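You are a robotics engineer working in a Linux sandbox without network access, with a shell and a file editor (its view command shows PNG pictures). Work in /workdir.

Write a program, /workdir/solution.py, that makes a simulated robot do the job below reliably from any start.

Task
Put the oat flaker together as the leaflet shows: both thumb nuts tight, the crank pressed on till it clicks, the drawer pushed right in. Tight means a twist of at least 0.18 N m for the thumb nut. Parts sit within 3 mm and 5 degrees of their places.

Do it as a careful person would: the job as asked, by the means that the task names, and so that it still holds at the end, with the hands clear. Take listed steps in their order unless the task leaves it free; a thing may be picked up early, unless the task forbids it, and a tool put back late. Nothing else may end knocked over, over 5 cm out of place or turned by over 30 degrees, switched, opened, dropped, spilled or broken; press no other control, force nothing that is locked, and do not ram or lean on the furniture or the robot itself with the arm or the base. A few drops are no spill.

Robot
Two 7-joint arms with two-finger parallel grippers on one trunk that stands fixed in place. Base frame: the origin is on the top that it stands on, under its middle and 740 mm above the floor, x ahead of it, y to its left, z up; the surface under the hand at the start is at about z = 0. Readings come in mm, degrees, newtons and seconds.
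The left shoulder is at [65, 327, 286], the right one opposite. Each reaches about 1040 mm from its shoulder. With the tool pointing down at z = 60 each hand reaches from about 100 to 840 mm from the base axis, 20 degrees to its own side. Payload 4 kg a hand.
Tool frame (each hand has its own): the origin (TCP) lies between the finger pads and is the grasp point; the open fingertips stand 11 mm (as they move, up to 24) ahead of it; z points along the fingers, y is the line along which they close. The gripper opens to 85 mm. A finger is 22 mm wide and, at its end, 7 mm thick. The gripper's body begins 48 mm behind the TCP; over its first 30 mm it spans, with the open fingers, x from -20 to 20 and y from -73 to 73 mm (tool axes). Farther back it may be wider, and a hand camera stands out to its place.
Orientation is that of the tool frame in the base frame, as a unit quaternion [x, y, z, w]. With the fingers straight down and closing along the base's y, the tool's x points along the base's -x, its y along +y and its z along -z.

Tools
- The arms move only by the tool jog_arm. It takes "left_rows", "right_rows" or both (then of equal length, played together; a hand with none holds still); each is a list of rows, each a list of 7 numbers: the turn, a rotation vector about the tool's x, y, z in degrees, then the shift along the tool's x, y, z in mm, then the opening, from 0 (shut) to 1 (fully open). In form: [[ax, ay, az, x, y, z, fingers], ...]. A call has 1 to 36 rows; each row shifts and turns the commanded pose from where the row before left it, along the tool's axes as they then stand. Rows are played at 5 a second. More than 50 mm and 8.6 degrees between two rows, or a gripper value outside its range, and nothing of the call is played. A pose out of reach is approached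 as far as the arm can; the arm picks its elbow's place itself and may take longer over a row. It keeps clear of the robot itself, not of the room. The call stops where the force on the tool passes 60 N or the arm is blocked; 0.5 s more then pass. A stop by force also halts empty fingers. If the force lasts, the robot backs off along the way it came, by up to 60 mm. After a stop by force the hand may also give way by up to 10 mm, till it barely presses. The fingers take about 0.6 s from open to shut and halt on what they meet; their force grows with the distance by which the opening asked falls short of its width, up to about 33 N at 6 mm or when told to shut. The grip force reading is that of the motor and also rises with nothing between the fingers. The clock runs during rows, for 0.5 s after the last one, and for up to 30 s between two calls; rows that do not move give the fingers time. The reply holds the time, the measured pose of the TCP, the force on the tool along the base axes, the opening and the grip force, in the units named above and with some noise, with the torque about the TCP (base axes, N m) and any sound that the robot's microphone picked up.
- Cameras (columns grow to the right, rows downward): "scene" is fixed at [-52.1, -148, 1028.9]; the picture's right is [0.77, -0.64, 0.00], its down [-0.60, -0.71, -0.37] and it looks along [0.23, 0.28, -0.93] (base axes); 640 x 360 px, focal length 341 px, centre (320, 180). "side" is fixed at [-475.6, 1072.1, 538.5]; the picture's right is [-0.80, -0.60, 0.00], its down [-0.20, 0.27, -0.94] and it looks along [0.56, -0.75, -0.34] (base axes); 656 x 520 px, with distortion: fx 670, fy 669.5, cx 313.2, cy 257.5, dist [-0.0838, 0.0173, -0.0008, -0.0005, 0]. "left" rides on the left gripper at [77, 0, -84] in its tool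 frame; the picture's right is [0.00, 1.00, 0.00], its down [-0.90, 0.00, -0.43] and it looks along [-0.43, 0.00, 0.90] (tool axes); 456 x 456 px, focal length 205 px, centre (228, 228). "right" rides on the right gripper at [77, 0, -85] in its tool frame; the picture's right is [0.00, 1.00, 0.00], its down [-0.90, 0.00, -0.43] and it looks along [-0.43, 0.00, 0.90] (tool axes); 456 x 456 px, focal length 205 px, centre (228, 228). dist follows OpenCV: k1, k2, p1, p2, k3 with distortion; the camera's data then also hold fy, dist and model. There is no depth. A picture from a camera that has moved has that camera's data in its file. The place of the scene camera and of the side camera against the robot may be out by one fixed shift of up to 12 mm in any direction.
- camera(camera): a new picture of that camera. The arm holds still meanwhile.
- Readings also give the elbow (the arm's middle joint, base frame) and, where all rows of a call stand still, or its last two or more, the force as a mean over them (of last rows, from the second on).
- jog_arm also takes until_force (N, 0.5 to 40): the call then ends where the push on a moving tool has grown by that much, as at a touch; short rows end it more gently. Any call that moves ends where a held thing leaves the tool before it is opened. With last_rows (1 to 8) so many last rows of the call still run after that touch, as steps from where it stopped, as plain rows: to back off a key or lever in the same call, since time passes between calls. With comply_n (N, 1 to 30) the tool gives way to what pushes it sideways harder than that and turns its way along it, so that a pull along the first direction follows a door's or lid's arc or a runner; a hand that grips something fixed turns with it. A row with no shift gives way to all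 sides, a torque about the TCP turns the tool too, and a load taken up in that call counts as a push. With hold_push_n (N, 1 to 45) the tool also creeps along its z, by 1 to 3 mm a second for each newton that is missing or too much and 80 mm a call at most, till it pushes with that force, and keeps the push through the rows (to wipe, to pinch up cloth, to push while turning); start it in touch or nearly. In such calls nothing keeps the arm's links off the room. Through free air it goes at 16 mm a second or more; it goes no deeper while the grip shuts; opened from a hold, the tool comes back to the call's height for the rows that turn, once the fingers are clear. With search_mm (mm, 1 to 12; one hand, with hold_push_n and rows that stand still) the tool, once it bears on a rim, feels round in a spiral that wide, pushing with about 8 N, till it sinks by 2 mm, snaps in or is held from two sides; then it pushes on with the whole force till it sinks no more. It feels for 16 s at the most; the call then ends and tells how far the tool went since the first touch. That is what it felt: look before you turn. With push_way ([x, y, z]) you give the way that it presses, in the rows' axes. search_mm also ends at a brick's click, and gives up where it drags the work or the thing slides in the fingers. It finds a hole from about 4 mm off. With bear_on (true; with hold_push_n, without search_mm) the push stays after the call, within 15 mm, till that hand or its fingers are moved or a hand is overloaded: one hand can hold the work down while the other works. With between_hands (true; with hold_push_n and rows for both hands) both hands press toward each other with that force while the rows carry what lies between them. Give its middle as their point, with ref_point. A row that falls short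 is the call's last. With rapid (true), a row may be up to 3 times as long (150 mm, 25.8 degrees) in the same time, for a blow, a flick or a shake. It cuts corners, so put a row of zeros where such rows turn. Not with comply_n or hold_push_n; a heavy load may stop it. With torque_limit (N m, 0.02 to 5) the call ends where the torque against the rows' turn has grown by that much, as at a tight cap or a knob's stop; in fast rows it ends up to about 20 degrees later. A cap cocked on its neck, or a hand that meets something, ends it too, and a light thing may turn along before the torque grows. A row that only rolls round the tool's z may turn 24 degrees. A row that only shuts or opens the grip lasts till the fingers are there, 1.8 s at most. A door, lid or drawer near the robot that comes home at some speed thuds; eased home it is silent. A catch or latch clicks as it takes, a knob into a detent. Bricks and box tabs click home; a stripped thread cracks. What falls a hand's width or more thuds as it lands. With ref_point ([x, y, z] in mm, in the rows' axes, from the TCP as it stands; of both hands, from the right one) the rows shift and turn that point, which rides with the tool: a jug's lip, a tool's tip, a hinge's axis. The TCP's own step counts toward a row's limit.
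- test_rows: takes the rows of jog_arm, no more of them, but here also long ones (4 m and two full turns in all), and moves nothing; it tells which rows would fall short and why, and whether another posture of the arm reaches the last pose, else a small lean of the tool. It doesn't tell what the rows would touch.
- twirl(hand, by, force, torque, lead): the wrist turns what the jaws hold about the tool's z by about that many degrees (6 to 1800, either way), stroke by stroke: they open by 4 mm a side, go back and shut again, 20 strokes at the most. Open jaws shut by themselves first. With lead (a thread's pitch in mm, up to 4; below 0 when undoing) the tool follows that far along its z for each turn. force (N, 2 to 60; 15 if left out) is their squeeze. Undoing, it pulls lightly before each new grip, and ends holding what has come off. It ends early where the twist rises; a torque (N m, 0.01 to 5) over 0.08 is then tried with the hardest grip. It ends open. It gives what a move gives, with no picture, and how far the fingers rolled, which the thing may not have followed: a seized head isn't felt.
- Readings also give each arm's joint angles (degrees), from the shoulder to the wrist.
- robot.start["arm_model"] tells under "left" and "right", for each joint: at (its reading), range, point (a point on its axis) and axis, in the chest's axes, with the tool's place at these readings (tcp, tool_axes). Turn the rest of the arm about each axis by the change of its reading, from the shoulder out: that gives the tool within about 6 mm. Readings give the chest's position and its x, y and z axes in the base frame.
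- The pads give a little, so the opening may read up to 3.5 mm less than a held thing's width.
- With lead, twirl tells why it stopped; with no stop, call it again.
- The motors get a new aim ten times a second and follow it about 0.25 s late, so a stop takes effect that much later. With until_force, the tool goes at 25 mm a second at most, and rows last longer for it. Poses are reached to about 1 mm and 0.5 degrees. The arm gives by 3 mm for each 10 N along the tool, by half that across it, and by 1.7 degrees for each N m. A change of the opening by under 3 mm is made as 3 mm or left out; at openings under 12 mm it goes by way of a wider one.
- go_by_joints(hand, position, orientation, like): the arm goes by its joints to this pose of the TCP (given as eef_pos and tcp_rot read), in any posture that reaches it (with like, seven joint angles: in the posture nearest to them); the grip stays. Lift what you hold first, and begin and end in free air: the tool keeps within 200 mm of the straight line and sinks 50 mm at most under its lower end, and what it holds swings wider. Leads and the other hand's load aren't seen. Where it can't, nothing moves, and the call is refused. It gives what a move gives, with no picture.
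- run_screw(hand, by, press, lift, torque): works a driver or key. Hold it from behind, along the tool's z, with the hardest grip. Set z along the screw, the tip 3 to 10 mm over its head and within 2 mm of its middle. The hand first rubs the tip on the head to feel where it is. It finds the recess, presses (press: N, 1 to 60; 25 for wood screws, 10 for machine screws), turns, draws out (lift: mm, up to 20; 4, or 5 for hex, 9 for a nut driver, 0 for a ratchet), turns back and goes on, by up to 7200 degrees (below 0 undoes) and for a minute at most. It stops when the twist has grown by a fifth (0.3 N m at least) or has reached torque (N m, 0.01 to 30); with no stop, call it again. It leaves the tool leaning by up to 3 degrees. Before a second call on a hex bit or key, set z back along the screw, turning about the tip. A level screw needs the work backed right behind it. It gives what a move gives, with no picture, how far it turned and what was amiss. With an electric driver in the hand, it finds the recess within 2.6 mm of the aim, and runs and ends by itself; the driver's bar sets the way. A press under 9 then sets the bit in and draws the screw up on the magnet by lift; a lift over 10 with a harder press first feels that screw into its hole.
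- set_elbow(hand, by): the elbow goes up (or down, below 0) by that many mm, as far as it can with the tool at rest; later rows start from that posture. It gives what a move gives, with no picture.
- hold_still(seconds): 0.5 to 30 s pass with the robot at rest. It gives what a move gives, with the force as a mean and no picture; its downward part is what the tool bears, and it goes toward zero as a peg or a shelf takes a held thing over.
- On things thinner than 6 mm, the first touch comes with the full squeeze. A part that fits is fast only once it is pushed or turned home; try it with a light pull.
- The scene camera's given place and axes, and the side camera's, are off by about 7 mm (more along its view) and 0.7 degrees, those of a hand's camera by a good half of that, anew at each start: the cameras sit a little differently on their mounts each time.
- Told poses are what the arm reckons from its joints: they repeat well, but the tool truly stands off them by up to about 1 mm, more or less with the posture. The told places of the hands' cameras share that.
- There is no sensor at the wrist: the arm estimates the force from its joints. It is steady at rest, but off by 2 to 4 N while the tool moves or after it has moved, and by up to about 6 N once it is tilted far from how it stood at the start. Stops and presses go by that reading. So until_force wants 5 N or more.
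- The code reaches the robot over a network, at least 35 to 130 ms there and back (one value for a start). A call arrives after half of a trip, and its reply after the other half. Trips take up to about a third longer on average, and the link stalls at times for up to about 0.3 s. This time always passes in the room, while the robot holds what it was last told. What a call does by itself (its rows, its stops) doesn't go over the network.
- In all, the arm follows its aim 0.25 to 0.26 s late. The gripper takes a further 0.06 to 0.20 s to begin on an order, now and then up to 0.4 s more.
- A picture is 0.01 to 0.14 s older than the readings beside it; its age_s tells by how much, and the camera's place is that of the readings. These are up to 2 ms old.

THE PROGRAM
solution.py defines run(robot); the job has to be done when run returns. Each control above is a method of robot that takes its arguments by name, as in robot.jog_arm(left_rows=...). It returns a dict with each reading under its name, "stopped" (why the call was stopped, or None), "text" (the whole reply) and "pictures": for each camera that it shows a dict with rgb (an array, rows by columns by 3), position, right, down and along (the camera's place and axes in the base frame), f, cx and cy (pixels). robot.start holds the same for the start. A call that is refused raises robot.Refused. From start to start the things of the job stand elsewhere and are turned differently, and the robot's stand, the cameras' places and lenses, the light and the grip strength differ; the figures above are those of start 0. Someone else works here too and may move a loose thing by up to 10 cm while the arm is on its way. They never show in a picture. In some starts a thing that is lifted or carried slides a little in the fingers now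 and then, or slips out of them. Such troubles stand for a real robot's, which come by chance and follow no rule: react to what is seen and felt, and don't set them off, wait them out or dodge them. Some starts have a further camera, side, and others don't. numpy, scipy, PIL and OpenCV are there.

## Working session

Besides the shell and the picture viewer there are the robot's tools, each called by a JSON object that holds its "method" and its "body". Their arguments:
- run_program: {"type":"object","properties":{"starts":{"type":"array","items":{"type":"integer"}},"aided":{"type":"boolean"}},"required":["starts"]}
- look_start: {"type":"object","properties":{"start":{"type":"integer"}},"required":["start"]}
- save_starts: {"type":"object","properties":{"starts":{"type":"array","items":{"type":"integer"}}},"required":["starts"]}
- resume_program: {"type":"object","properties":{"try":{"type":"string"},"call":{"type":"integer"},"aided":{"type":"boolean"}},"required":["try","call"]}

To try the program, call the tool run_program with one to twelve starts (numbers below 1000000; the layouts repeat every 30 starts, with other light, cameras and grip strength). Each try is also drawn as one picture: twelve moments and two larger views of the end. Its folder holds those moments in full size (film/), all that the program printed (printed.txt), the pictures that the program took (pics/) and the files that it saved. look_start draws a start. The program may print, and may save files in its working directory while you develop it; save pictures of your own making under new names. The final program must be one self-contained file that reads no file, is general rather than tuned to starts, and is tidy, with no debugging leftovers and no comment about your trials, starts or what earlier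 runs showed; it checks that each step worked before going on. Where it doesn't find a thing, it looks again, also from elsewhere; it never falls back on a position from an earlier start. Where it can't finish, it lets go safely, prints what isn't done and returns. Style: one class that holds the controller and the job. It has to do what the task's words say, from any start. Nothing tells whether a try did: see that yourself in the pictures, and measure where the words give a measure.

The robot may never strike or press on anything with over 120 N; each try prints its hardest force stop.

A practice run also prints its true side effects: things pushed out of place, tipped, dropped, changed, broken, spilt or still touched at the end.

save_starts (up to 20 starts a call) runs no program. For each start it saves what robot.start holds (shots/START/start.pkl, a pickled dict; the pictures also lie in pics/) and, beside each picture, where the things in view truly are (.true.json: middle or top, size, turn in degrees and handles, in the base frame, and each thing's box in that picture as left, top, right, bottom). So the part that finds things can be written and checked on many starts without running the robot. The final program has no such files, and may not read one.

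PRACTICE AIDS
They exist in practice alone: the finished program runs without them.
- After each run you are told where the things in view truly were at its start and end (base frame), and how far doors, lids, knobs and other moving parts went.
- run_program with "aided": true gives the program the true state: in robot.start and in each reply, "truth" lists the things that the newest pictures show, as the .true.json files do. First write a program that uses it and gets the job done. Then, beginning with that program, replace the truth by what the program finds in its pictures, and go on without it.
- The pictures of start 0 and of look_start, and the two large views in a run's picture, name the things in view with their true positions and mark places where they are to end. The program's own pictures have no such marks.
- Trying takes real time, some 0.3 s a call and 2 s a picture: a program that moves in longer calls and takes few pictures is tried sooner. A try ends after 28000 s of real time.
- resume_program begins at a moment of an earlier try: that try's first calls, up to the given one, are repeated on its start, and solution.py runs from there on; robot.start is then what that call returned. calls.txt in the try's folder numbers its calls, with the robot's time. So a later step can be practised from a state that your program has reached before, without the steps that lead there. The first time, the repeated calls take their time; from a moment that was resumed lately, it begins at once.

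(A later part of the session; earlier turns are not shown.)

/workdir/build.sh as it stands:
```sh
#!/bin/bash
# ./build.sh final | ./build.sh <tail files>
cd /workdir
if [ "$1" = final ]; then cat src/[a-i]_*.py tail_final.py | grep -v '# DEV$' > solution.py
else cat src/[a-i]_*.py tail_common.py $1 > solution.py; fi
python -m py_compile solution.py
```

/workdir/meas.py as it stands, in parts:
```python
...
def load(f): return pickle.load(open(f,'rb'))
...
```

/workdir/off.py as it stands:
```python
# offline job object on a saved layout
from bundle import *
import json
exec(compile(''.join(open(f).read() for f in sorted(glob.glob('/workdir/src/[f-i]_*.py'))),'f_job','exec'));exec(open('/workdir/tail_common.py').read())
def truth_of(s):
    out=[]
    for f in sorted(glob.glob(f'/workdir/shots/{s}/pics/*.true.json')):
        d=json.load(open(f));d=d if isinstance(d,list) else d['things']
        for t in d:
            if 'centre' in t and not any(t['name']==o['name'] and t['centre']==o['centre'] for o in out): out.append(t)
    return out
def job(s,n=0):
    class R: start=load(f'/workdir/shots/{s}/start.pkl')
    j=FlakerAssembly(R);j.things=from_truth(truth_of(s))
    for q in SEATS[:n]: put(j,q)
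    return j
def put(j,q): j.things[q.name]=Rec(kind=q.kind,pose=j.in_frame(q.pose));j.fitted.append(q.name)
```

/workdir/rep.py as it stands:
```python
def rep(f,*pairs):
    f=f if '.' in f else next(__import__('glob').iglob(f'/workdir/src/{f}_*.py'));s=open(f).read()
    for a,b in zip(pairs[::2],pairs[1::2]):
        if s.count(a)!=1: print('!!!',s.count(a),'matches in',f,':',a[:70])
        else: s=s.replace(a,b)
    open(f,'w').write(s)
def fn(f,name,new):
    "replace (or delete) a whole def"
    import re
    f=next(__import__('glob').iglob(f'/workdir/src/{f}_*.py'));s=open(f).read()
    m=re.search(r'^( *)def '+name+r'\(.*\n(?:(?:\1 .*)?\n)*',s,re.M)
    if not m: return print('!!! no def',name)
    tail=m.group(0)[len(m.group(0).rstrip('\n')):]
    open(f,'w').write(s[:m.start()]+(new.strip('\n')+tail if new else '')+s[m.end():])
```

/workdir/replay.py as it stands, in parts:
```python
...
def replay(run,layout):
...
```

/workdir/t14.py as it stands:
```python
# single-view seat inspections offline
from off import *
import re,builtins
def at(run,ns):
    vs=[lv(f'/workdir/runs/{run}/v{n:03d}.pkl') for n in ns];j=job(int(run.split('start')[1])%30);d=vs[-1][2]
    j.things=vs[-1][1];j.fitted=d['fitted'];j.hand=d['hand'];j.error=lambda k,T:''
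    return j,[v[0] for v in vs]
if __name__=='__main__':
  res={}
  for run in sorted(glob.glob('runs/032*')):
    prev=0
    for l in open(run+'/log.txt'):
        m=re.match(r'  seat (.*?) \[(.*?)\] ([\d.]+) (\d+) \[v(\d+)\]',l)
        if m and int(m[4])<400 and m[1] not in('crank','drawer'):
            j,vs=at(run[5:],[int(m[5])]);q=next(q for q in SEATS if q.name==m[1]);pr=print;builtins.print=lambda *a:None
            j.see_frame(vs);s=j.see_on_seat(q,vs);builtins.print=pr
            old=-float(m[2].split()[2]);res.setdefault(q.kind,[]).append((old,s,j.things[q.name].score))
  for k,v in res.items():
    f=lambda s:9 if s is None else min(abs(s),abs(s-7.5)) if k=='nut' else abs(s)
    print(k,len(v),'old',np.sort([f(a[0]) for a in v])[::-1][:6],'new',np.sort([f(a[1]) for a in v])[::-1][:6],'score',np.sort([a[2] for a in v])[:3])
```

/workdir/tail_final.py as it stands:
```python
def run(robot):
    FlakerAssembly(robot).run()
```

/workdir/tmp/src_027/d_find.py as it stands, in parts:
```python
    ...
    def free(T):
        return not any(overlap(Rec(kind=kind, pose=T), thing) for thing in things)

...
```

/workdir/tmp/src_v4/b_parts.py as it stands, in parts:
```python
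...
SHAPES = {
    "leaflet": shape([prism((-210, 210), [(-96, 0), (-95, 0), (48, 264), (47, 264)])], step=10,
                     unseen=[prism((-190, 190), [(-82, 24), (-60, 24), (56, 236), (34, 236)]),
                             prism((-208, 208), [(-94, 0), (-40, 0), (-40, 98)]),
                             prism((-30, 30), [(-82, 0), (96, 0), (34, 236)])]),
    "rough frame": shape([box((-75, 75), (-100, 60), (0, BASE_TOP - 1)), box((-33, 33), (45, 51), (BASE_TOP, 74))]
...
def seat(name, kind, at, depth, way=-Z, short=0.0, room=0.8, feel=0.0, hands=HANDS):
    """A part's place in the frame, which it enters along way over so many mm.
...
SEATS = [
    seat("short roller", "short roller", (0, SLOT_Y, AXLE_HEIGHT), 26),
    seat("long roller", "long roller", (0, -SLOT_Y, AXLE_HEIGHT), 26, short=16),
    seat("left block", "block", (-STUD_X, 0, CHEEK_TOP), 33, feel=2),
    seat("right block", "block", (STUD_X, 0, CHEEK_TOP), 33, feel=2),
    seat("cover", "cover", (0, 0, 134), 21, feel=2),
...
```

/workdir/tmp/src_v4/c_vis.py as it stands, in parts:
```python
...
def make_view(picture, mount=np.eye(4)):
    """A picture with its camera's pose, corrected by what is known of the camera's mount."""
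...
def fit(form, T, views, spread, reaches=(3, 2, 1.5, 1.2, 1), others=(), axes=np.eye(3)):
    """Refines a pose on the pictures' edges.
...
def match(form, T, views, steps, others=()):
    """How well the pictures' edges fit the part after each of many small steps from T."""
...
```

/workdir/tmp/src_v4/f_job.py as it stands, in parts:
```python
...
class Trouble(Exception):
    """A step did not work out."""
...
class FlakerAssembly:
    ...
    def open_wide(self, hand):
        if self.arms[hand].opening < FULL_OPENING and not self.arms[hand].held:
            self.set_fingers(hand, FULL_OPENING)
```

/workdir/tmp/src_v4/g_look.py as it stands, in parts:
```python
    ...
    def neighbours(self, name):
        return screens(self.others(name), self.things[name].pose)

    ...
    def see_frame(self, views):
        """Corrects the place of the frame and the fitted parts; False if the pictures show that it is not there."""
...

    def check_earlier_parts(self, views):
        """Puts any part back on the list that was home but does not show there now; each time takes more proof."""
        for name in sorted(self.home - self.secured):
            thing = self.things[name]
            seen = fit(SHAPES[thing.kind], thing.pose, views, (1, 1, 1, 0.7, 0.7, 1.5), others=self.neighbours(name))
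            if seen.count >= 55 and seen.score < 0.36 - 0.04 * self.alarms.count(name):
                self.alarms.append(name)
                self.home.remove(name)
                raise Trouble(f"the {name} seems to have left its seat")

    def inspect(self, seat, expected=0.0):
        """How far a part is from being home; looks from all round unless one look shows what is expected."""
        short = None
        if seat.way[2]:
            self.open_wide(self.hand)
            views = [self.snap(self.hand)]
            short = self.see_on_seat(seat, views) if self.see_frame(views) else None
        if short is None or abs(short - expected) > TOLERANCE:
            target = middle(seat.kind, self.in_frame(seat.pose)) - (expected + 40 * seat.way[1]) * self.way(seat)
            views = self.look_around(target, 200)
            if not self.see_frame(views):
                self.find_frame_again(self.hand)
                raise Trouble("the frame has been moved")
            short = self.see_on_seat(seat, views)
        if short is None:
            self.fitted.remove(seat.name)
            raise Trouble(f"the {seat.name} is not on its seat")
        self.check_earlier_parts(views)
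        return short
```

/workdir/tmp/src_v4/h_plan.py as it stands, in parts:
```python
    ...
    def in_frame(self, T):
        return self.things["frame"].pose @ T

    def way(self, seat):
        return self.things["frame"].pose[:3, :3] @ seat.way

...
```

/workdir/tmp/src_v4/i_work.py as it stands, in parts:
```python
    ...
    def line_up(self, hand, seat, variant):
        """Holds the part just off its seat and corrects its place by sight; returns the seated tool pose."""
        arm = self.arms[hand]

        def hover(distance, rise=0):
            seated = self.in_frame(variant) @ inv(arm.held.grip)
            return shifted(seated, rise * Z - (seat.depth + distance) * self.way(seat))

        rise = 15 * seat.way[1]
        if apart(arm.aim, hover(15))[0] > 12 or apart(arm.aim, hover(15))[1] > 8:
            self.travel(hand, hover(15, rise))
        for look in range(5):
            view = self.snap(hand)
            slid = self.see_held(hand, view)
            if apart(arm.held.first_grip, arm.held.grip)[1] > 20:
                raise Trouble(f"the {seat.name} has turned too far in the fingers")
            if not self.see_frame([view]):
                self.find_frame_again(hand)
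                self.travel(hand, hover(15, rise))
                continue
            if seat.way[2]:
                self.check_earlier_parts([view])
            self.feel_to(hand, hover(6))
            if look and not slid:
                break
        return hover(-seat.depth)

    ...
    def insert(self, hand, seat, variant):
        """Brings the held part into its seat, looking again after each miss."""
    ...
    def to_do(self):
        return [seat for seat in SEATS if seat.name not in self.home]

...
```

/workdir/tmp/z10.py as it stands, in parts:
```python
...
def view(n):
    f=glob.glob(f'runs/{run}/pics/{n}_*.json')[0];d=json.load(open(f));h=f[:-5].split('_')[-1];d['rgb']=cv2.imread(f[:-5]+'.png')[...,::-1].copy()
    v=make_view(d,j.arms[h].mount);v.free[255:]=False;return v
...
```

```bash
cd /workdir && python - <<'E'
from rep import *
rep('g', """    def check_earlier_parts(self, views):""", """    def review_earlier_parts(self, views):""",
"""                self.home.remove(name)
                raise Trouble(f"the {name} seems to have left its seat")
""", """                self.home.remove(name)

    def check_turn(self, seat):
        \"\"\"Breaks off the work on a part if an earlier one is back on the list.\"\"\"
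        due = self.to_do()[0]
        if due is not seat:
            raise Trouble(f"the {due.name} seems to have left its seat")
""",
"""        if seat.way[2]:
            self.open_wide(self.hand)""", """        if seat.way[2] and seat.name not in self.alarms:
            self.open_wide(self.hand)""",
"""        self.check_earlier_parts(views)
""", """        self.review_earlier_parts(views)
        self.check_turn(seat)
""")
rep('i', """                self.check_earlier_parts([view])
""", """                self.review_earlier_parts([view])
            if seat.kind != "nut":  # a nut can wait on its stud, where it hides nothing
                self.check_turn(seat)
""")
E
grep -n "check_earlier" src/*; cat tail_dev.py; cat tmp/force.py
```

```text
def run(robot):
    import builtins,time
    j=FlakerAssembly(robot);instrument(j);pr=builtins.print;log=open('log.txt','w');t0=time.time()
    def p(*a,**k):
        s=' '.join(map(str,a));log.write(s+'\n');log.flush()
        if s[0].isupper() or s[:3].strip().isupper() and s[2:6].isupper(): pr(f"[{j.reading['clock']:.0f}s v{j.cnt[0]}]",s[:200])
    builtins.print=p
    try: j.run()
    finally: builtins.print=pr;print('real',round(time.time()-t0),'cpu',round(time.process_time()))
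_sos=FlakerAssembly.see_on_seat;_n=[0]
def _s(self,seat,views):
    r=_sos(self,seat,views)
    if seat.name=='crank' and _n[0]<1 and r is not None: _n[0]+=1;return 2.4
    return r
FlakerAssembly.see_on_seat=_s
```

```bash
cd /workdir && cat > tmp/force2.py <<'E'
_rev=FlakerAssembly.review_earlier_parts;_todo={'cover':'long roller','left nut':'left block','right block':'short roller'}
def _r(self,views):
    _rev(self,views);h=self.arms[self.hand].held
    if h and h.name in _todo:
        n=_todo.pop(h.name);self.alarms.append(n);self.home.discard(n);print('FORCED alarm',n)
FlakerAssembly.review_earlier_parts=_r
_fp=FlakerAssembly.fit_part
def _f(self,seat):
    if seat.name=='right nut': raise RuntimeError('test over')
    return _fp(self,seat)
FlakerAssembly.fit_part=_f
E
./build.sh 'tmp/force2.py tail_dev.py'
```

```text
(no output)
```

{"method": "run_program", "body": {"starts": [280,3], "aided": true}}

```text
start 280: the program ran to its end; ended at 942 s after 432 calls; force stops 0; side effects: none; picture: runs/049_start280/film.png
truly, at the start (base frame, mm): oat flaker frame middle [298.0, 75.0, 78.0], turned -102.0 degrees; short roller middle [383.0, 355.0, 28.0], turned -4.0 degrees; long roller middle [322.0, 345.0, 28.0], turned -4.0 degrees; bearing block middle [250.0, 235.0, 23.0], turned 81.0 degrees; bearing block middle [422.0, 237.0, 19.0], turned 62.0 degrees; roller cover middle [261.0, 353.0, 21.0], turned -94.0 degrees; oat hopper middle [348.0, -278.0, 48.0], turned -93.0 degrees; oat drawer middle [226.0, -373.0, 31.0], turned 177.0 degrees; thumb nut middle [226.0, -263.0, 17.0], turned -93.0 degrees; thumb nut middle [286.0, -266.0, 17.0], turned -93.0 degrees; flaker crank middle [327.0, -381.0, 19.0], turned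 -98.0 degrees; oat flaker leaflet middle [605.0, 199.0, 133.0], turned -95.0 degrees; roller board middle [321.0, 314.0, 16.0], turned -94.0 degrees; hopper board middle [283.0, -341.0, 9.0], turned -93.0 degrees
truly, at the end (base frame, mm): oat flaker frame middle [298.0, 75.0, 78.0], turned -102.0 degrees; short roller middle [335.0, 67.0, 100.0], turned -12.0 degrees; long roller middle [296.0, 61.0, 100.0], turned -13.0 degrees; bearing block middle [327.0, 113.0, 119.0], turned 78.0 degrees; bearing block middle [308.0, 30.0, 119.0], turned 78.0 degrees; roller cover middle [317.0, 72.0, 137.0], turned -103.0 degrees; oat hopper middle [348.0, -278.0, 48.0], turned -93.0 degrees; oat drawer middle [226.0, -373.0, 31.0], turned 177.0 degrees; thumb nut middle [326.0, 112.0, 148.0], turned 6.0 degrees; thumb nut middle [286.0, -266.0, 17.0], turned -93.0 degrees; flaker crank middle [327.0, -381.0, 19.0], turned -98.0 degrees
truly, parts that move: arepa press lid turns from 0 (shut) to 110 (open) degrees: 110 at the start, 110 to 110 on the way, 110 at the end
[368s v50] FORCED alarm short roller
[368s v50] Setback with the right block: the short roller seems to have left its seat
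[509s v67] FORCED alarm long roller
[509s v67] Setback with the cover: the long roller seems to have left its seat
[625s v83] Setback with the left nut: the left nut is not where it was
[677s v90] FORCED alarm left block
[687s v92] Setback with the left nut: the left block seems to have left its seat
[924s v99] Stopped: test over. Not done: right nut, hopper, crank, drawer.
real 2004 cpu 87

start 3: the program ran to its end; ended at 887 s after 439 calls; force stops 0; side effects: none; picture: runs/049_start3/film.png
truly, at the start (base frame, mm): oat flaker frame middle [300.0, 95.0, 78.0], turned -78.0 degrees; short roller middle [339.0, 383.0, 28.0], turned 0.0 degrees; long roller middle [279.0, 368.0, 28.0], turned 0.0 degrees; bearing block middle [233.0, 259.0, 23.0], turned -90.0 degrees; bearing block middle [454.0, 150.0, 15.0], turned -173.0 degrees; roller cover middle [218.0, 372.0, 21.0], turned -90.0 degrees; oat hopper middle [407.0, -40.0, 39.0], turned 121.0 degrees; oat drawer middle [269.0, -362.0, 31.0], turned -177.0 degrees; thumb nut middle [258.0, -253.0, 17.0], turned -87.0 degrees; thumb nut middle [318.0, -250.0, 17.0], turned -87.0 degrees; flaker crank middle [370.0, -360.0, 19.0], turned -92.0 degrees; oat flaker leaflet middle [587.0, 282.0, 133.0], turned -89.0 degrees; hopper board middle [322.0, -325.0, 9.0], turned -87.0 degrees; roller board middle [280.0, 338.0, 16.0], turned -90.0 degrees
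truly, at the end (base frame, mm): oat flaker frame middle [300.0, 95.0, 78.0], turned -78.0 degrees; short roller middle [337.0, 102.0, 100.0], turned 12.0 degrees; long roller middle [304.0, 81.0, 100.0], turned 11.0 degrees; bearing block middle [312.0, 140.0, 119.0], turned -78.0 degrees; bearing block middle [328.0, 58.0, 119.0], turned 102.0 degrees; roller cover middle [319.0, 98.0, 137.0], turned -78.0 degrees; oat hopper middle [407.0, -40.0, 39.0], turned 121.0 degrees; oat drawer middle [269.0, -362.0, 31.0], turned -177.0 degrees; thumb nut middle [258.0, -253.0, 17.0], turned -87.0 degrees; thumb nut middle [311.0, 140.0, 148.0], turned -4.0 degrees; flaker crank middle [370.0, -360.0, 19.0], turned -92.0 degrees
[335s v50] Setback with the right block: the fingers missed the right block
[372s v57] FORCED alarm short roller
[372s v57] Setback with the right block: the short roller seems to have left its seat
[484s v74] FORCED alarm long roller
[484s v74] Setback with the cover: the long roller seems to have left its seat
[622s v93] FORCED alarm left block
[632s v95] Setback with the left nut: the left block seems to have left its seat
[869s v102] Stopped: test over. Not done: right nut, hopper, crank, drawer.
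real 1969 cpu 81
```

```bash
cd /workdir && ./build.sh final; grep -n -B4 -A14 "nut is not where" runs/049_start280/log.txt | cut -c1-190; grep -n -B5 -A12 "fingers missed" runs/049_start3/log.txt | cut -c1-190; grep -h "  seat " runs/049_start*/log.txt | cut -c1-120
```

```text
88-  frame [-0.02  0.03 -0.19  0.07  0.14  0.31] 0.69 293 [v81] err [-0.1  0.8  0.2] tilt 0.1/0
89-  seat cover [ 0.89 -0.17  0.06] 0.8 249 [v81] err [0.8 0.3 0.1] tilt 0.4/0
90-== plan left nut [('right', 1.1, -10), None] 617.5
91-  lying left nut [ 0.21 -0.48 -0.1   0.   -0.04 -2.98] 0.55 of 0.75 [v83] err [ 0.7 -0.  -0.1] tilt 0.5/0
92:Setback with the left nut: the left nut is not where it was
93-  stock one board 0.61 [v87] err [ -0.1  -0.5 -10.5] tilt 0.5/0
94-  stock drawer 0.72 [v87] err [ 0.2  0.1 -0. ] tilt 0.2/0
95-  stock hopper 0.71 [v87] err [ 0.2  0.2 -0.2] tilt 0.2/0
96-  stock crank 0.65 [v87] err [-0.  -0.5  0.1] tilt 90.1/90
97-  stock left nut 0.77 [v87] err [ 0.6  0.3 -0.1] tilt 0.7/0
98-  stock right nut 0.76 [v87] err [0.6 0.4 0.2] tilt 0.3/0
99-== plan left nut [('right', 1.9, -20), None] 642.5
100-  lying left nut [-0.08  0.18 -0.02 -0.22  0.04  0.07] 0.69 of 0.77 [v89] err [ 0.5  0.5 -0.1] tilt 0.9/0
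101-picked left nut right lean -20 width 28.0 40.8 [ 12.5  34.2 -14.8 135.1  15.9  32.9 -15.4]
102-  held [-0.11  0.03  0.39  0.3   1.17 -0.11] 0.78 101 [v90] err [ 0.8 -0.4 -0.4] tilt 1.4/1
103-  frame [-0.38 -0.04 -0.6   0.06  0.18  0.09] 0.82 436 [v90] err [-0.2  0.7 -0.4] tilt 0.2/0
104-FORCED alarm left block
105-  held [ 0.31 -0.13  0.39  0.16  0.01 -0.06] 0.81 101 [v91] err [ 1.1 -0.3 -0.8] tilt 0.4/1
106-  frame [-0.45 -0.09 -0.27 -0.01  0.05  0.02] 0.81 432 [v91] err [-0.6  0.6 -0.6] tilt 0.2/0
45-  frame [ 0.38 -0.14  0.1   0.02  0.04  0.02] 0.72 541 [v48] err [ 0.5 -0.2 -0.5] tilt 0.1/0
46-  seat left block [-0.73 -0.63  0.15] 0.75 129 [v48] err [ 0.2  0.5 -0.6] tilt 0.4/0
47-== plan right block [('left', 0.4, 0), None] 322.0
48-  lying right block [ 0.01 -0.06 -0.12  0.24  0.1   0.01] 0.92 of 0.78 [v50] err [ 1.   0.3 -0.5] tilt 0.4/0
49-picked right block left lean 0 width 5.5 0.1 [  33.7   38.7   13.5  108.8  -14.6   34.1 -107.6]
50:Setback with the right block: the fingers missed the right block
51-  stock right block 0.78 [v54] err [ 0.7  0.6 -0.6] tilt 0.2/0
52-== plan right block [('left', 0.4, 0), None] 351.7
53-  lying right block [-0.26 -0.08  0.    0.05 -0.02  0.08] 0.89 of 0.78 [v56] err [ 0.5  0.5 -0.6] tilt 0.1/0
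54-picked right block left lean 0 width 18.0 36.8 [  2.7  37.4 -18.6 115.4  22.3  30.6  43.5]
55-  held [ 0.23 -0.11 -0.24  0.07  1.53  0.06] 0.82 83 [v57] err [ 0.2  0.4 -0.3] tilt 1.5/0
56-  frame [-0.01  0.49  0.59  0.06 -0.05  0.02] 0.71 349 [v57] err [0.4 0.2 0.1] tilt 0.2/0
57-FORCED alarm short roller
58-Setback with the right block: the short roller seems to have left its seat
59-  held [-0.88  0.37  0.21 -0.11 -1.41 -0.22] 0.86 86 [v58] err [ 0.4 -0.2 -0.8] tilt 1.4/2
60-  frame [-0.34 -0.43 -0.48 -0.05  0.1  -0.02] 0.7 2290 [v62] err [ 0.2 -0.1 -0.4] tilt 0.1/0
61-  seat short roller [-0.43  0.11  0.11] 0.74 435 [v62] err [ 0.9  0.3 -0.4] tilt 89.6/90
62-  stock hopper 0.52 [v66] err [0.2 0.1 0.5] tilt 0.4/0
  seat short roller [-1.36  0.02  0.9 ] 0.66 134 [v37] err [ 0.3 -1.2 -0.6] tilt 89.7/90
  seat long roller [-0.54 -0.05  0.15] 0.67 181 [v42] err [ 0.2 -1.1 -0.2] tilt 89.6/90
  seat left block [ 0.49 -1.11 -0.95] 0.61 138 [v47] err [0.8 0.3 0.8] tilt 0.4/0
  seat short roller [-0.97 -0.03 -0.4 ] 0.68 443 [v55] err [ 0.3 -0.7  0.2] tilt 90.1/90
  seat right block [-0.46 -0.22 -0.94] 0.75 138 [v64] err [ 0.6 -0.9  1.5] tilt 0.3/0
  seat long roller [-0.6  -0.16  0.51] 0.56 542 [v72] err [ 0.2 -0.7 -0.4] tilt 89.6/90
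  seat cover [ 0.89 -0.17  0.06] 0.8 249 [v81] err [0.8 0.3 0.1] tilt 0.4/0
  seat left nut [ 0.02 -0.02 -7.23] 0.75 144 [v92] err [ 0.6  0.1 -0.8] tilt 1.4/0
  seat left block [ 0.54 -0.34 -0.52] 0.45 262 [v96] err [-0.3  0.4  0.4] tilt 0.8/0
  seat left nut [ 0.02 -0.01 -7.36] 0.7 144 [v97] err [-0.  -0.1  0. ] tilt 0.3/0
  seat left nut [ 0.05 -0.02 -0.43] 0.52 143 [v99] err [0.4 0.5 1.3] tilt 1.0/0
  seat short roller [-0.18  0.3   0.62] 0.77 129 [v37] err [ 0.6  0.5 -0.7] tilt 89.5/90
  seat long roller [-0.3   0.24  0.61] 0.74 185 [v43] err [ 0.2 -0.1 -0.8] tilt 89.8/90
  seat left block [-0.73 -0.63  0.15] 0.75 129 [v48] err [ 0.2  0.5 -0.6] tilt 0.4/0
  seat short roller [-0.43  0.11  0.11] 0.74 435 [v62] err [ 0.9  0.3 -0.4] tilt 89.6/90
  seat right block [-0.35 -0.3  -0.83] 0.9 138 [v71] err [0.1 0.6 0.9] tilt 0.7/0
  seat long roller [-0.39  0.15  0.47] 0.67 520 [v79] err [ 0.9 -0.2 -0.9] tilt 89.6/90
  seat cover [-0.45 -0.19  0.87] 0.76 225 [v90] err [ 0.8  0.7 -0.1] tilt 0.4/0
  seat left nut [ 0.03 -0.05 -8.01] 0.48 144 [v95] err [-0.4 -0.9 -0. ] tilt 0.9/0
  seat left block [-0.65 -0.68 -0.18] 0.69 255 [v99] err [0.2 0.6 0. ] tilt 0.3/0
  seat left nut [ 0.01 -0.   -7.49] 0.76 143 [v100] err [ 0.4 -0.1 -0.1] tilt 0.3/0
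  seat left nut [-0.   -0.01 -0.35] 0.71 144 [v102] err [ 0.1 -0.1  0.4] tilt 1.0/0
```

```bash
cd /workdir && ./build.sh tail_dev.py; grep -n "seat \|Setback" runs/037_start79/log.txt | cut -c1-150 | head -12; cat > tmp/z12.py <<'E'
import sys;sys.path.insert(0,'/workdir')
from replay import *
run='048_start280'
j,truth=replay(run,10)
def view(n,w):
    f=glob.glob(f'runs/{run}/pics/{n}_*.json')[0];d=json.load(open(f));h=f[:-5].split('_')[-1];d['rgb']=cv2.imread(f[:-5]+'.png')[...,::-1].copy()
    v=make_view(d,j.arms[h].mount);v.free[w:]=False;return v
for q in SEATS[:5]: put(j,q)
for ns,w in (([350],246),([352],246),([366,369,372,375],255)):
    V=[view(n,w) for n in ns];j.see_frame(V)
    for q in SEATS[:5]:
        t=j.things[q.name];s=fit(SHAPES[t.kind],t.pose,V,(1,1,1,0.7,0.7,1.5),others=j.neighbours(q.name));print(ns,q.name,round(s.score,2),s.count)
E
python tmp/z12.py | tail -18; grep -n "def fit(" -A32 src/c_vis.py; grep -n "def edge_terms" -A30 src/c_vis.py
```

```text
2:  seat cover [ 1.3  -0.44  1.55] 0.55 246 [v1] err [-0.7  2.1  2. ] tilt 0.9/8
3:Setback with the cover: the left block seems to have left its seat
5:  seat left block [-0.34 -0.63 -4.14] 0.16 133 [v2] err [ 1.3 84.4  3.7] tilt 0.1/0
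7:  seat left block [-0.59  1.24  1.21] 0.29 217 [v6] err [-0.2 83.3 -2.3] tilt 0.5/0
8:Setback with the left block: the left block is not on its seat
10:  seat left block [-0.46  1.21  2.7 ] 0.33 229 [v10] err [-0.2 83.1 -4.1] tilt 0.3/0
21:Setback with the left block: the left block is not where it was
37:  seat left block [-0.52  0.55  0.2 ] 0.8 136 [v30] err [ 0.   0.2 -0.8] tilt 0.2/0
49:  seat cover [-0.08 -0.79 -0.17] 0.76 246 [v39] err [-0.3  0.4 -0.3] tilt 0.3/0
  frame [-0.74  0.08 -0.5   0.07  0.11  0.07] 0.83 416 
[350] short roller 0.0 0
[350] long roller 0.93 45
[350] left block 0.8 71
[350] right block 0.7 58
[350] cover 0.79 240
  frame [ 0.06  0.11 -0.18 -0.03  0.07  0.01] 0.82 411 
[352] short roller 0.0 0
[352] long roller 0.95 45
[352] left block 0.85 64
[352] right block 0.76 59
[352] cover 0.82 212
  frame [ 1.09 -0.56  0.7  -0.04 -0.25  0.27] 0.59 1407 
[366, 369, 372, 375] short roller 0.8 129
[366, 369, 372, 375] long roller 0.69 136
[366, 369, 372, 375] left block 0.51 261
[366, 369, 372, 375] right block 0.52 219
[366, 369, 372, 375] cover 0.61 970
83:def fit(form, T, views, spread, reaches=(3, 2, 1.5, 1.2, 1), others=(), axes=np.eye(3)):
84-    """Refines a pose on the pictures' edges.
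85-
86-    spread tells how far the pose may be off along and about the given axes.  Returns the pose
87-    and the share of the part's edges that the pictures bear out.
88-    """
89-    frame = np.kron(np.eye(2), axes)
90-    prior = frame @ np.diag(np.asarray(spread, float) ** -2) @ frame.T
91-    start = T
92-    for reach in reaches:
93-        terms = [edge_terms(form, T, view, reach, others) for view in views]
94-        offset, strength, slopes = (np.concatenate(t) for t in zip(*terms))
95-        if len(offset) < 12:
96-            return Rec(pose=start, score=0.0, count=len(offset))
97-        step = np.zeros(6)
98-        for _ in range(4):
99-            w = weights(offset - slopes @ step, strength, reach) / (0.4 * reach) ** 2
100-            step = np.linalg.solve(slopes.T * w @ slopes + prior,
101-                                   slopes.T * w @ offset + prior @ gap(T, start))
102-        T = nudged(T, step)
103-    near = np.exp(-((offset - slopes @ step) / 0.8) ** 2)
104-    return Rec(pose=T, score=float(np.mean(near * np.minimum(strength / 0.45, 1))), count=len(offset))
105-
106-
107-def edge_field(image):
108-    """Each pixel's edge as a vector at twice its angle, of a length between 0 and 1."""
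109-    gx, gy = (cv2.Sobel(image, cv2.CV_32F, *d, ksize=3) / 8 for d in ((1, 0), (0, 1)))
110-    field = np.dstack([(gx * gx - gy * gy).sum(2), 2 * (gx * gy).sum(2)])
111-    floor = 0.06 * (cv2.blur(image.mean(2, np.float32), (5, 5)) + 25)
112-    return field / (np.linalg.norm(field, axis=2) + floor ** 2)[..., None]
113-
114-
115-def match(form, T, views, steps, others=()):
67:def edge_terms(form, T, view, reach, others=()):
68-    """Edge offsets (px), strengths, and how a shift and turn of the part would change them."""
69-    points, uv, normals = edges_in_view(form, T, view, others)
70-    if len(points) < 3:
71-        return np.zeros(0), np.zeros(0), np.zeros((0, 6))
72-    offset, strength = find_edges(view, uv, normals, reach)
73-    depth = project(view, points)[1]
74-    slope = np.c_[normals * view.f, -((uv - view.centre) * normals).sum(1)] / depth[:, None]
75-    slope = slope @ view.pose[:3, :3].T
76-    return offset, strength, np.c_[slope, np.radians(np.cross(points - T[:3, 3], slope))]
77-
78-
79-def weights(offset, strength, reach):
80-    return strength / (1 + (offset / (0.3 * reach)) ** 2) ** 1.5
81-
82-
83-def fit(form, T, views, spread, reaches=(3, 2, 1.5, 1.2, 1), others=(), axes=np.eye(3)):
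84-    """Refines a pose on the pictures' edges.
85-
86-    spread tells how far the pose may be off along and about the given axes.  Returns the pose
87-    and the share of the part's edges that the pictures bear out.
88-    """
89-    frame = np.kron(np.eye(2), axes)
90-    prior = frame @ np.diag(np.asarray(spread, float) ** -2) @ frame.T
91-    start = T
92-    for reach in reaches:
93-        terms = [edge_terms(form, T, view, reach, others) for view in views]
94-        offset, strength, slopes = (np.concatenate(t) for t in zip(*terms))
95-        if len(offset) < 12:
96-            return Rec(pose=start, score=0.0, count=len(offset))
97-        step = np.zeros(6)
```

```bash
cd /workdir && cat > t20.py <<'E'
from t14 import *
res={};S={q.name:q for q in SEATS}
for run in sorted(glob.glob('runs/035_start79')+glob.glob('runs/04[169]*')+glob.glob('runs/039*')):
    if not os.path.exists(run+'/v001.pkl'): continue
    L=open(run+'/log.txt').read().splitlines()
    for l0,l,l2 in zip(L,L[1:],L[2:]):
        m=re.match(r'  held .*\[v(\d+)\]',l) if l2.startswith('  frame') else None
        k=re.match(r'  seat (.*?) \[.*?\] [\d.]+ (\d+) \[v(\d+)\]',l)
        if k and int(k[2])>330: k=None
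        if m or k:
            n=int(m[1] if m else k[3]);j,vs=at(run[5:],[n]);pr=print;builtins.print=lambda *a:None
            held=lv(f'{run}/v{n:03d}.pkl')[2]['held']['name'] if m else k[1]
            j.see_frame(vs);builtins.print=pr
            if held in('right nut','hopper','crank','drawer'): continue
            for name in j.fitted:
                if name==held: continue
                t=j.things[name];a,b=[fit(SHAPES[t.kind],T,vs,(1,1,1,0.7,0.7,1.5),others=j.neighbours(name)) for T in (t.pose,j.in_frame(S[name].pose))]
                c=max(a,b,key=lambda f:f.score)
                if c.count>=45: res.setdefault((held,'held' if m else 'seat',name),[]).append((round(c.score,2),round(a.score,2),c.count,run[-3:]))
for k,v in res.items(): print(k,len(v),sorted(v)[:3],'| old',sorted(a[1] for a in v)[:3])
E
sed -i '1a import os' t20.py; time python t20.py
```

```text
('long roller', 'seat', 'short roller') 33 [(0.71, 0.71, 71, '239'), (0.72, 0.72, 79, 't89'), (0.73, 0.73, 70, '114')] | old [0.71, 0.72, 0.73]
('left block', 'held', 'short roller') 66 [(0.61, 0.61, 151, '223'), (0.61, 0.61, 152, '223'), (0.64, 0.63, 131, '237')] | old [0.57, 0.61, 0.61]
('left block', 'held', 'long roller') 66 [(0.51, 0.51, 200, '223'), (0.53, 0.52, 205, '223'), (0.53, 0.53, 189, '253')] | old [0.51, 0.52, 0.53]
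('left block', 'seat', 'short roller') 33 [(0.63, 0.63, 139, '223'), (0.64, 0.63, 91, '263'), (0.7, 0.61, 140, '280')] | old [0.61, 0.63, 0.63]
('left block', 'seat', 'long roller') 33 [(0.52, 0.52, 186, '253'), (0.52, 0.52, 189, '223'), (0.61, 0.6, 177, '263')] | old [0.52, 0.52, 0.6]
('right block', 'held', 'short roller') 65 [(0.72, 0.72, 131, '241'), (0.72, 0.72, 142, '260'), (0.73, 0.68, 135, '260')] | old [0.67, 0.68, 0.72]
('right block', 'held', 'long roller') 68 [(0.46, 0.45, 130, '239'), (0.51, 0.49, 114, '239'), (0.57, 0.56, 90, '237')] | old [0.45, 0.49, 0.56]
('right block', 'held', 'left block') 68 [(0.72, 0.72, 200, '280'), (0.75, 0.75, 201, '280'), (0.76, 0.75, 201, '280')] | old [0.72, 0.75, 0.75]
('right block', 'seat', 'short roller') 33 [(0.73, 0.73, 88, '229'), (0.73, 0.73, 138, '262'), (0.76, 0.76, 141, '239')] | old [0.7, 0.73, 0.73]
('right block', 'seat', 'long roller') 33 [(0.59, 0.59, 142, '262'), (0.6, 0.6, 119, '237'), (0.62, 0.6, 141, '239')] | old [0.59, 0.6, 0.6]
('right block', 'seat', 'left block') 33 [(0.14, 0.14, 162, 't79'), (0.73, 0.72, 174, '280'), (0.77, 0.76, 162, 'rt3')] | old [0.14, 0.72, 0.76]
('cover', 'held', 'left block') 20 [(0.27, 0.27, 98, 't79'), (0.48, 0.33, 96, 't79'), (0.66, 0.65, 164, '239')] | old [0.27, 0.33, 0.65]
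('cover', 'seat', 'left block') 25 [(0.16, 0.16, 60, 't79'), (0.46, 0.46, 58, '237'), (0.5, 0.48, 95, '114')] | old [0.16, 0.46, 0.48]
('cover', 'seat', 'right block') 33 [(0.49, 0.49, 107, '262'), (0.5, 0.5, 58, '227'), (0.53, 0.53, 109, '263')] | old [0.49, 0.5, 0.53]
('left nut', 'held', 'short roller') 26 [(0.67, 0.6, 79, '229'), (0.74, 0.74, 86, '229'), (0.79, 0.77, 82, 't79')] | old [0.6, 0.74, 0.77]
('left nut', 'held', 'left block') 62 [(0.35, 0.34, 46, 't79'), (0.56, 0.54, 66, '263'), (0.56, 0.56, 80, '253')] | old [0.34, 0.53, 0.54]
('left nut', 'held', 'right block') 63 [(0.4, 0.4, 64, '229'), (0.5, 0.5, 75, 't79'), (0.5, 0.5, 77, '113')] | old [0.4, 0.5, 0.5]
('left nut', 'held', 'cover') 68 [(0.35, 0.35, 251, 't79'), (0.38, 0.29, 252, 't79'), (0.65, 0.65, 227, '263')] | old [0.29, 0.35, 0.65]
('left nut', 'seat', 'short roller') 21 [(0.65, 0.62, 47, '229'), (0.69, 0.59, 76, '229'), (0.71, 0.71, 82, 't79')] | old [0.59, 0.62, 0.71]
('left nut', 'seat', 'left block') 67 [(0.35, 0.35, 61, 't79'), (0.44, 0.39, 45, 't79'), (0.49, 0.42, 78, 'rt3')] | old [0.35, 0.39, 0.42]
('left nut', 'seat', 'right block') 60 [(0.41, 0.4, 64, '229'), (0.47, 0.47, 63, '280'), (0.48, 0.47, 62, 'rt3')] | old [0.4, 0.47, 0.47]
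('left nut', 'seat', 'cover') 68 [(0.42, 0.42, 251, 't79'), (0.56, 0.56, 249, '280'), (0.62, 0.62, 196, 't79')] | old [0.42, 0.56, 0.62]
('left nut', 'seat', 'long roller') 9 [(0.57, 0.57, 83, 't79'), (0.78, 0.78, 86, '260'), (0.82, 0.82, 46, '280')] | old [0.57, 0.78, 0.82]
('left nut', 'held', 'long roller') 12 [(0.87, 0.87, 45, '100'), (0.88, 0.88, 46, '114'), (0.9, 0.9, 46, '100')] | old [0.87, 0.88, 0.9]
('cover', 'held', 'long roller') 18 [(0.43, 0.43, 67, '237'), (0.44, 0.43, 67, '237'), (0.44, 0.43, 75, '101')] | old [0.37, 0.43, 0.43]
('cover', 'held', 'right block') 20 [(0.63, 0.63, 138, '263'), (0.65, 0.65, 177, '263'), (0.67, 0.66, 119, '237')] | old [0.63, 0.65, 0.66]
('cover', 'seat', 'long roller') 10 [(0.46, 0.45, 104, '101'), (0.52, 0.52, 100, '113'), (0.53, 0.44, 100, '262')] | old [0.44, 0.45, 0.52]
('cover', 'seat', 'short roller') 1 [(0.82, 0.79, 47, '112')] | old [0.79]
('long roller', 'held', 'short roller') 1 [(0.82, 0.81, 46, '260')] | old [0.81]
('left block', 'seat', 'right block') 2 [(0.47, 0.47, 61, '280'), (0.68, 0.67, 58, 'rt3')] | old [0.47, 0.67]
('left block', 'seat', 'cover') 2 [(0.73, 0.72, 247, '280'), (0.85, 0.85, 240, 'rt3')] | old [0.72, 0.85]
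('left block', 'seat', 'left nut') 2 [(0.75, 0.75, 142, 'rt3'), (0.79, 0.79, 144, '280')] | old [0.75, 0.79]
real	0m41.949s
user	0m38.844s
sys	0m0.633s
```

```bash
cd /workdir && python - <<'E'
from rep import *
fn('g','review_earlier_parts','''
    def review_earlier_parts(self, views):
        """Puts any part back on the list that was home but does not show there now; each time takes more proof."""
        for seat in [seat for seat in SEATS if seat.name in self.home - self.secured]:
            starts, others = (self.things[seat.name].pose, self.in_frame(seat.pose)), self.neighbours(seat.name)
            fits = [fit(SHAPES[seat.kind], T, views, (1, 1, 1, 0.7, 0.7, 1.5), others=others) for T in starts]
            seen = max(fits, key=lambda f: f.score)
            if seen.count >= 55 and seen.score < 0.36 - 0.04 * self.alarms.count(seat.name):
                self.alarms.append(seat.name)
                self.home.remove(seat.name)
''')
E
./build.sh final && python lint.py; awk 'length>120' solution.py; diff tmp/final_v4.py solution.py; cp solution.py tmp/final_v5.py; rm -rf tmp/src_v5; cp -r src tmp/src_v5
```

```text
unused def __init__
unused method __init__
1431c1431
<     def check_earlier_parts(self, views):
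---
>     def review_earlier_parts(self, views):
1433,1439c1433,1445
<         for name in sorted(self.home - self.secured):
<             thing = self.things[name]
<             seen = fit(SHAPES[thing.kind], thing.pose, views, (1, 1, 1, 0.7, 0.7, 1.5), others=self.neighbours(name))
<             if seen.count >= 55 and seen.score < 0.36 - 0.04 * self.alarms.count(name):
<                 self.alarms.append(name)
<                 self.home.remove(name)
<                 raise Trouble(f"the {name} seems to have left its seat")
---
>         for seat in [seat for seat in SEATS if seat.name in self.home - self.secured]:
>             starts, others = (self.things[seat.name].pose, self.in_frame(seat.pose)), self.neighbours(seat.name)
>             fits = [fit(SHAPES[seat.kind], T, views, (1, 1, 1, 0.7, 0.7, 1.5), others=others) for T in starts]
>             seen = max(fits, key=lambda f: f.score)
>             if seen.count >= 55 and seen.score < 0.36 - 0.04 * self.alarms.count(seat.name):
>                 self.alarms.append(seat.name)
>                 self.home.remove(seat.name)
> 
>     def check_turn(self, seat):
>         """Breaks off the work on a part if an earlier one is back on the list."""
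>         due = self.to_do()[0]
>         if due is not seat:
>             raise Trouble(f"the {due.name} seems to have left its seat")
1444c1450
<         if seat.way[2]:
---
>         if seat.way[2] and seat.name not in self.alarms:
1458c1464,1465
<         self.check_earlier_parts(views)
---
>         self.review_earlier_parts(views)
>         self.check_turn(seat)
1743c1750,1752
<                 self.check_earlier_parts([view])
---
>                 self.review_earlier_parts([view])
>             if seat.kind != "nut":  # a nut can wait on its stud, where it hides nothing
>                 self.check_turn(seat)
```

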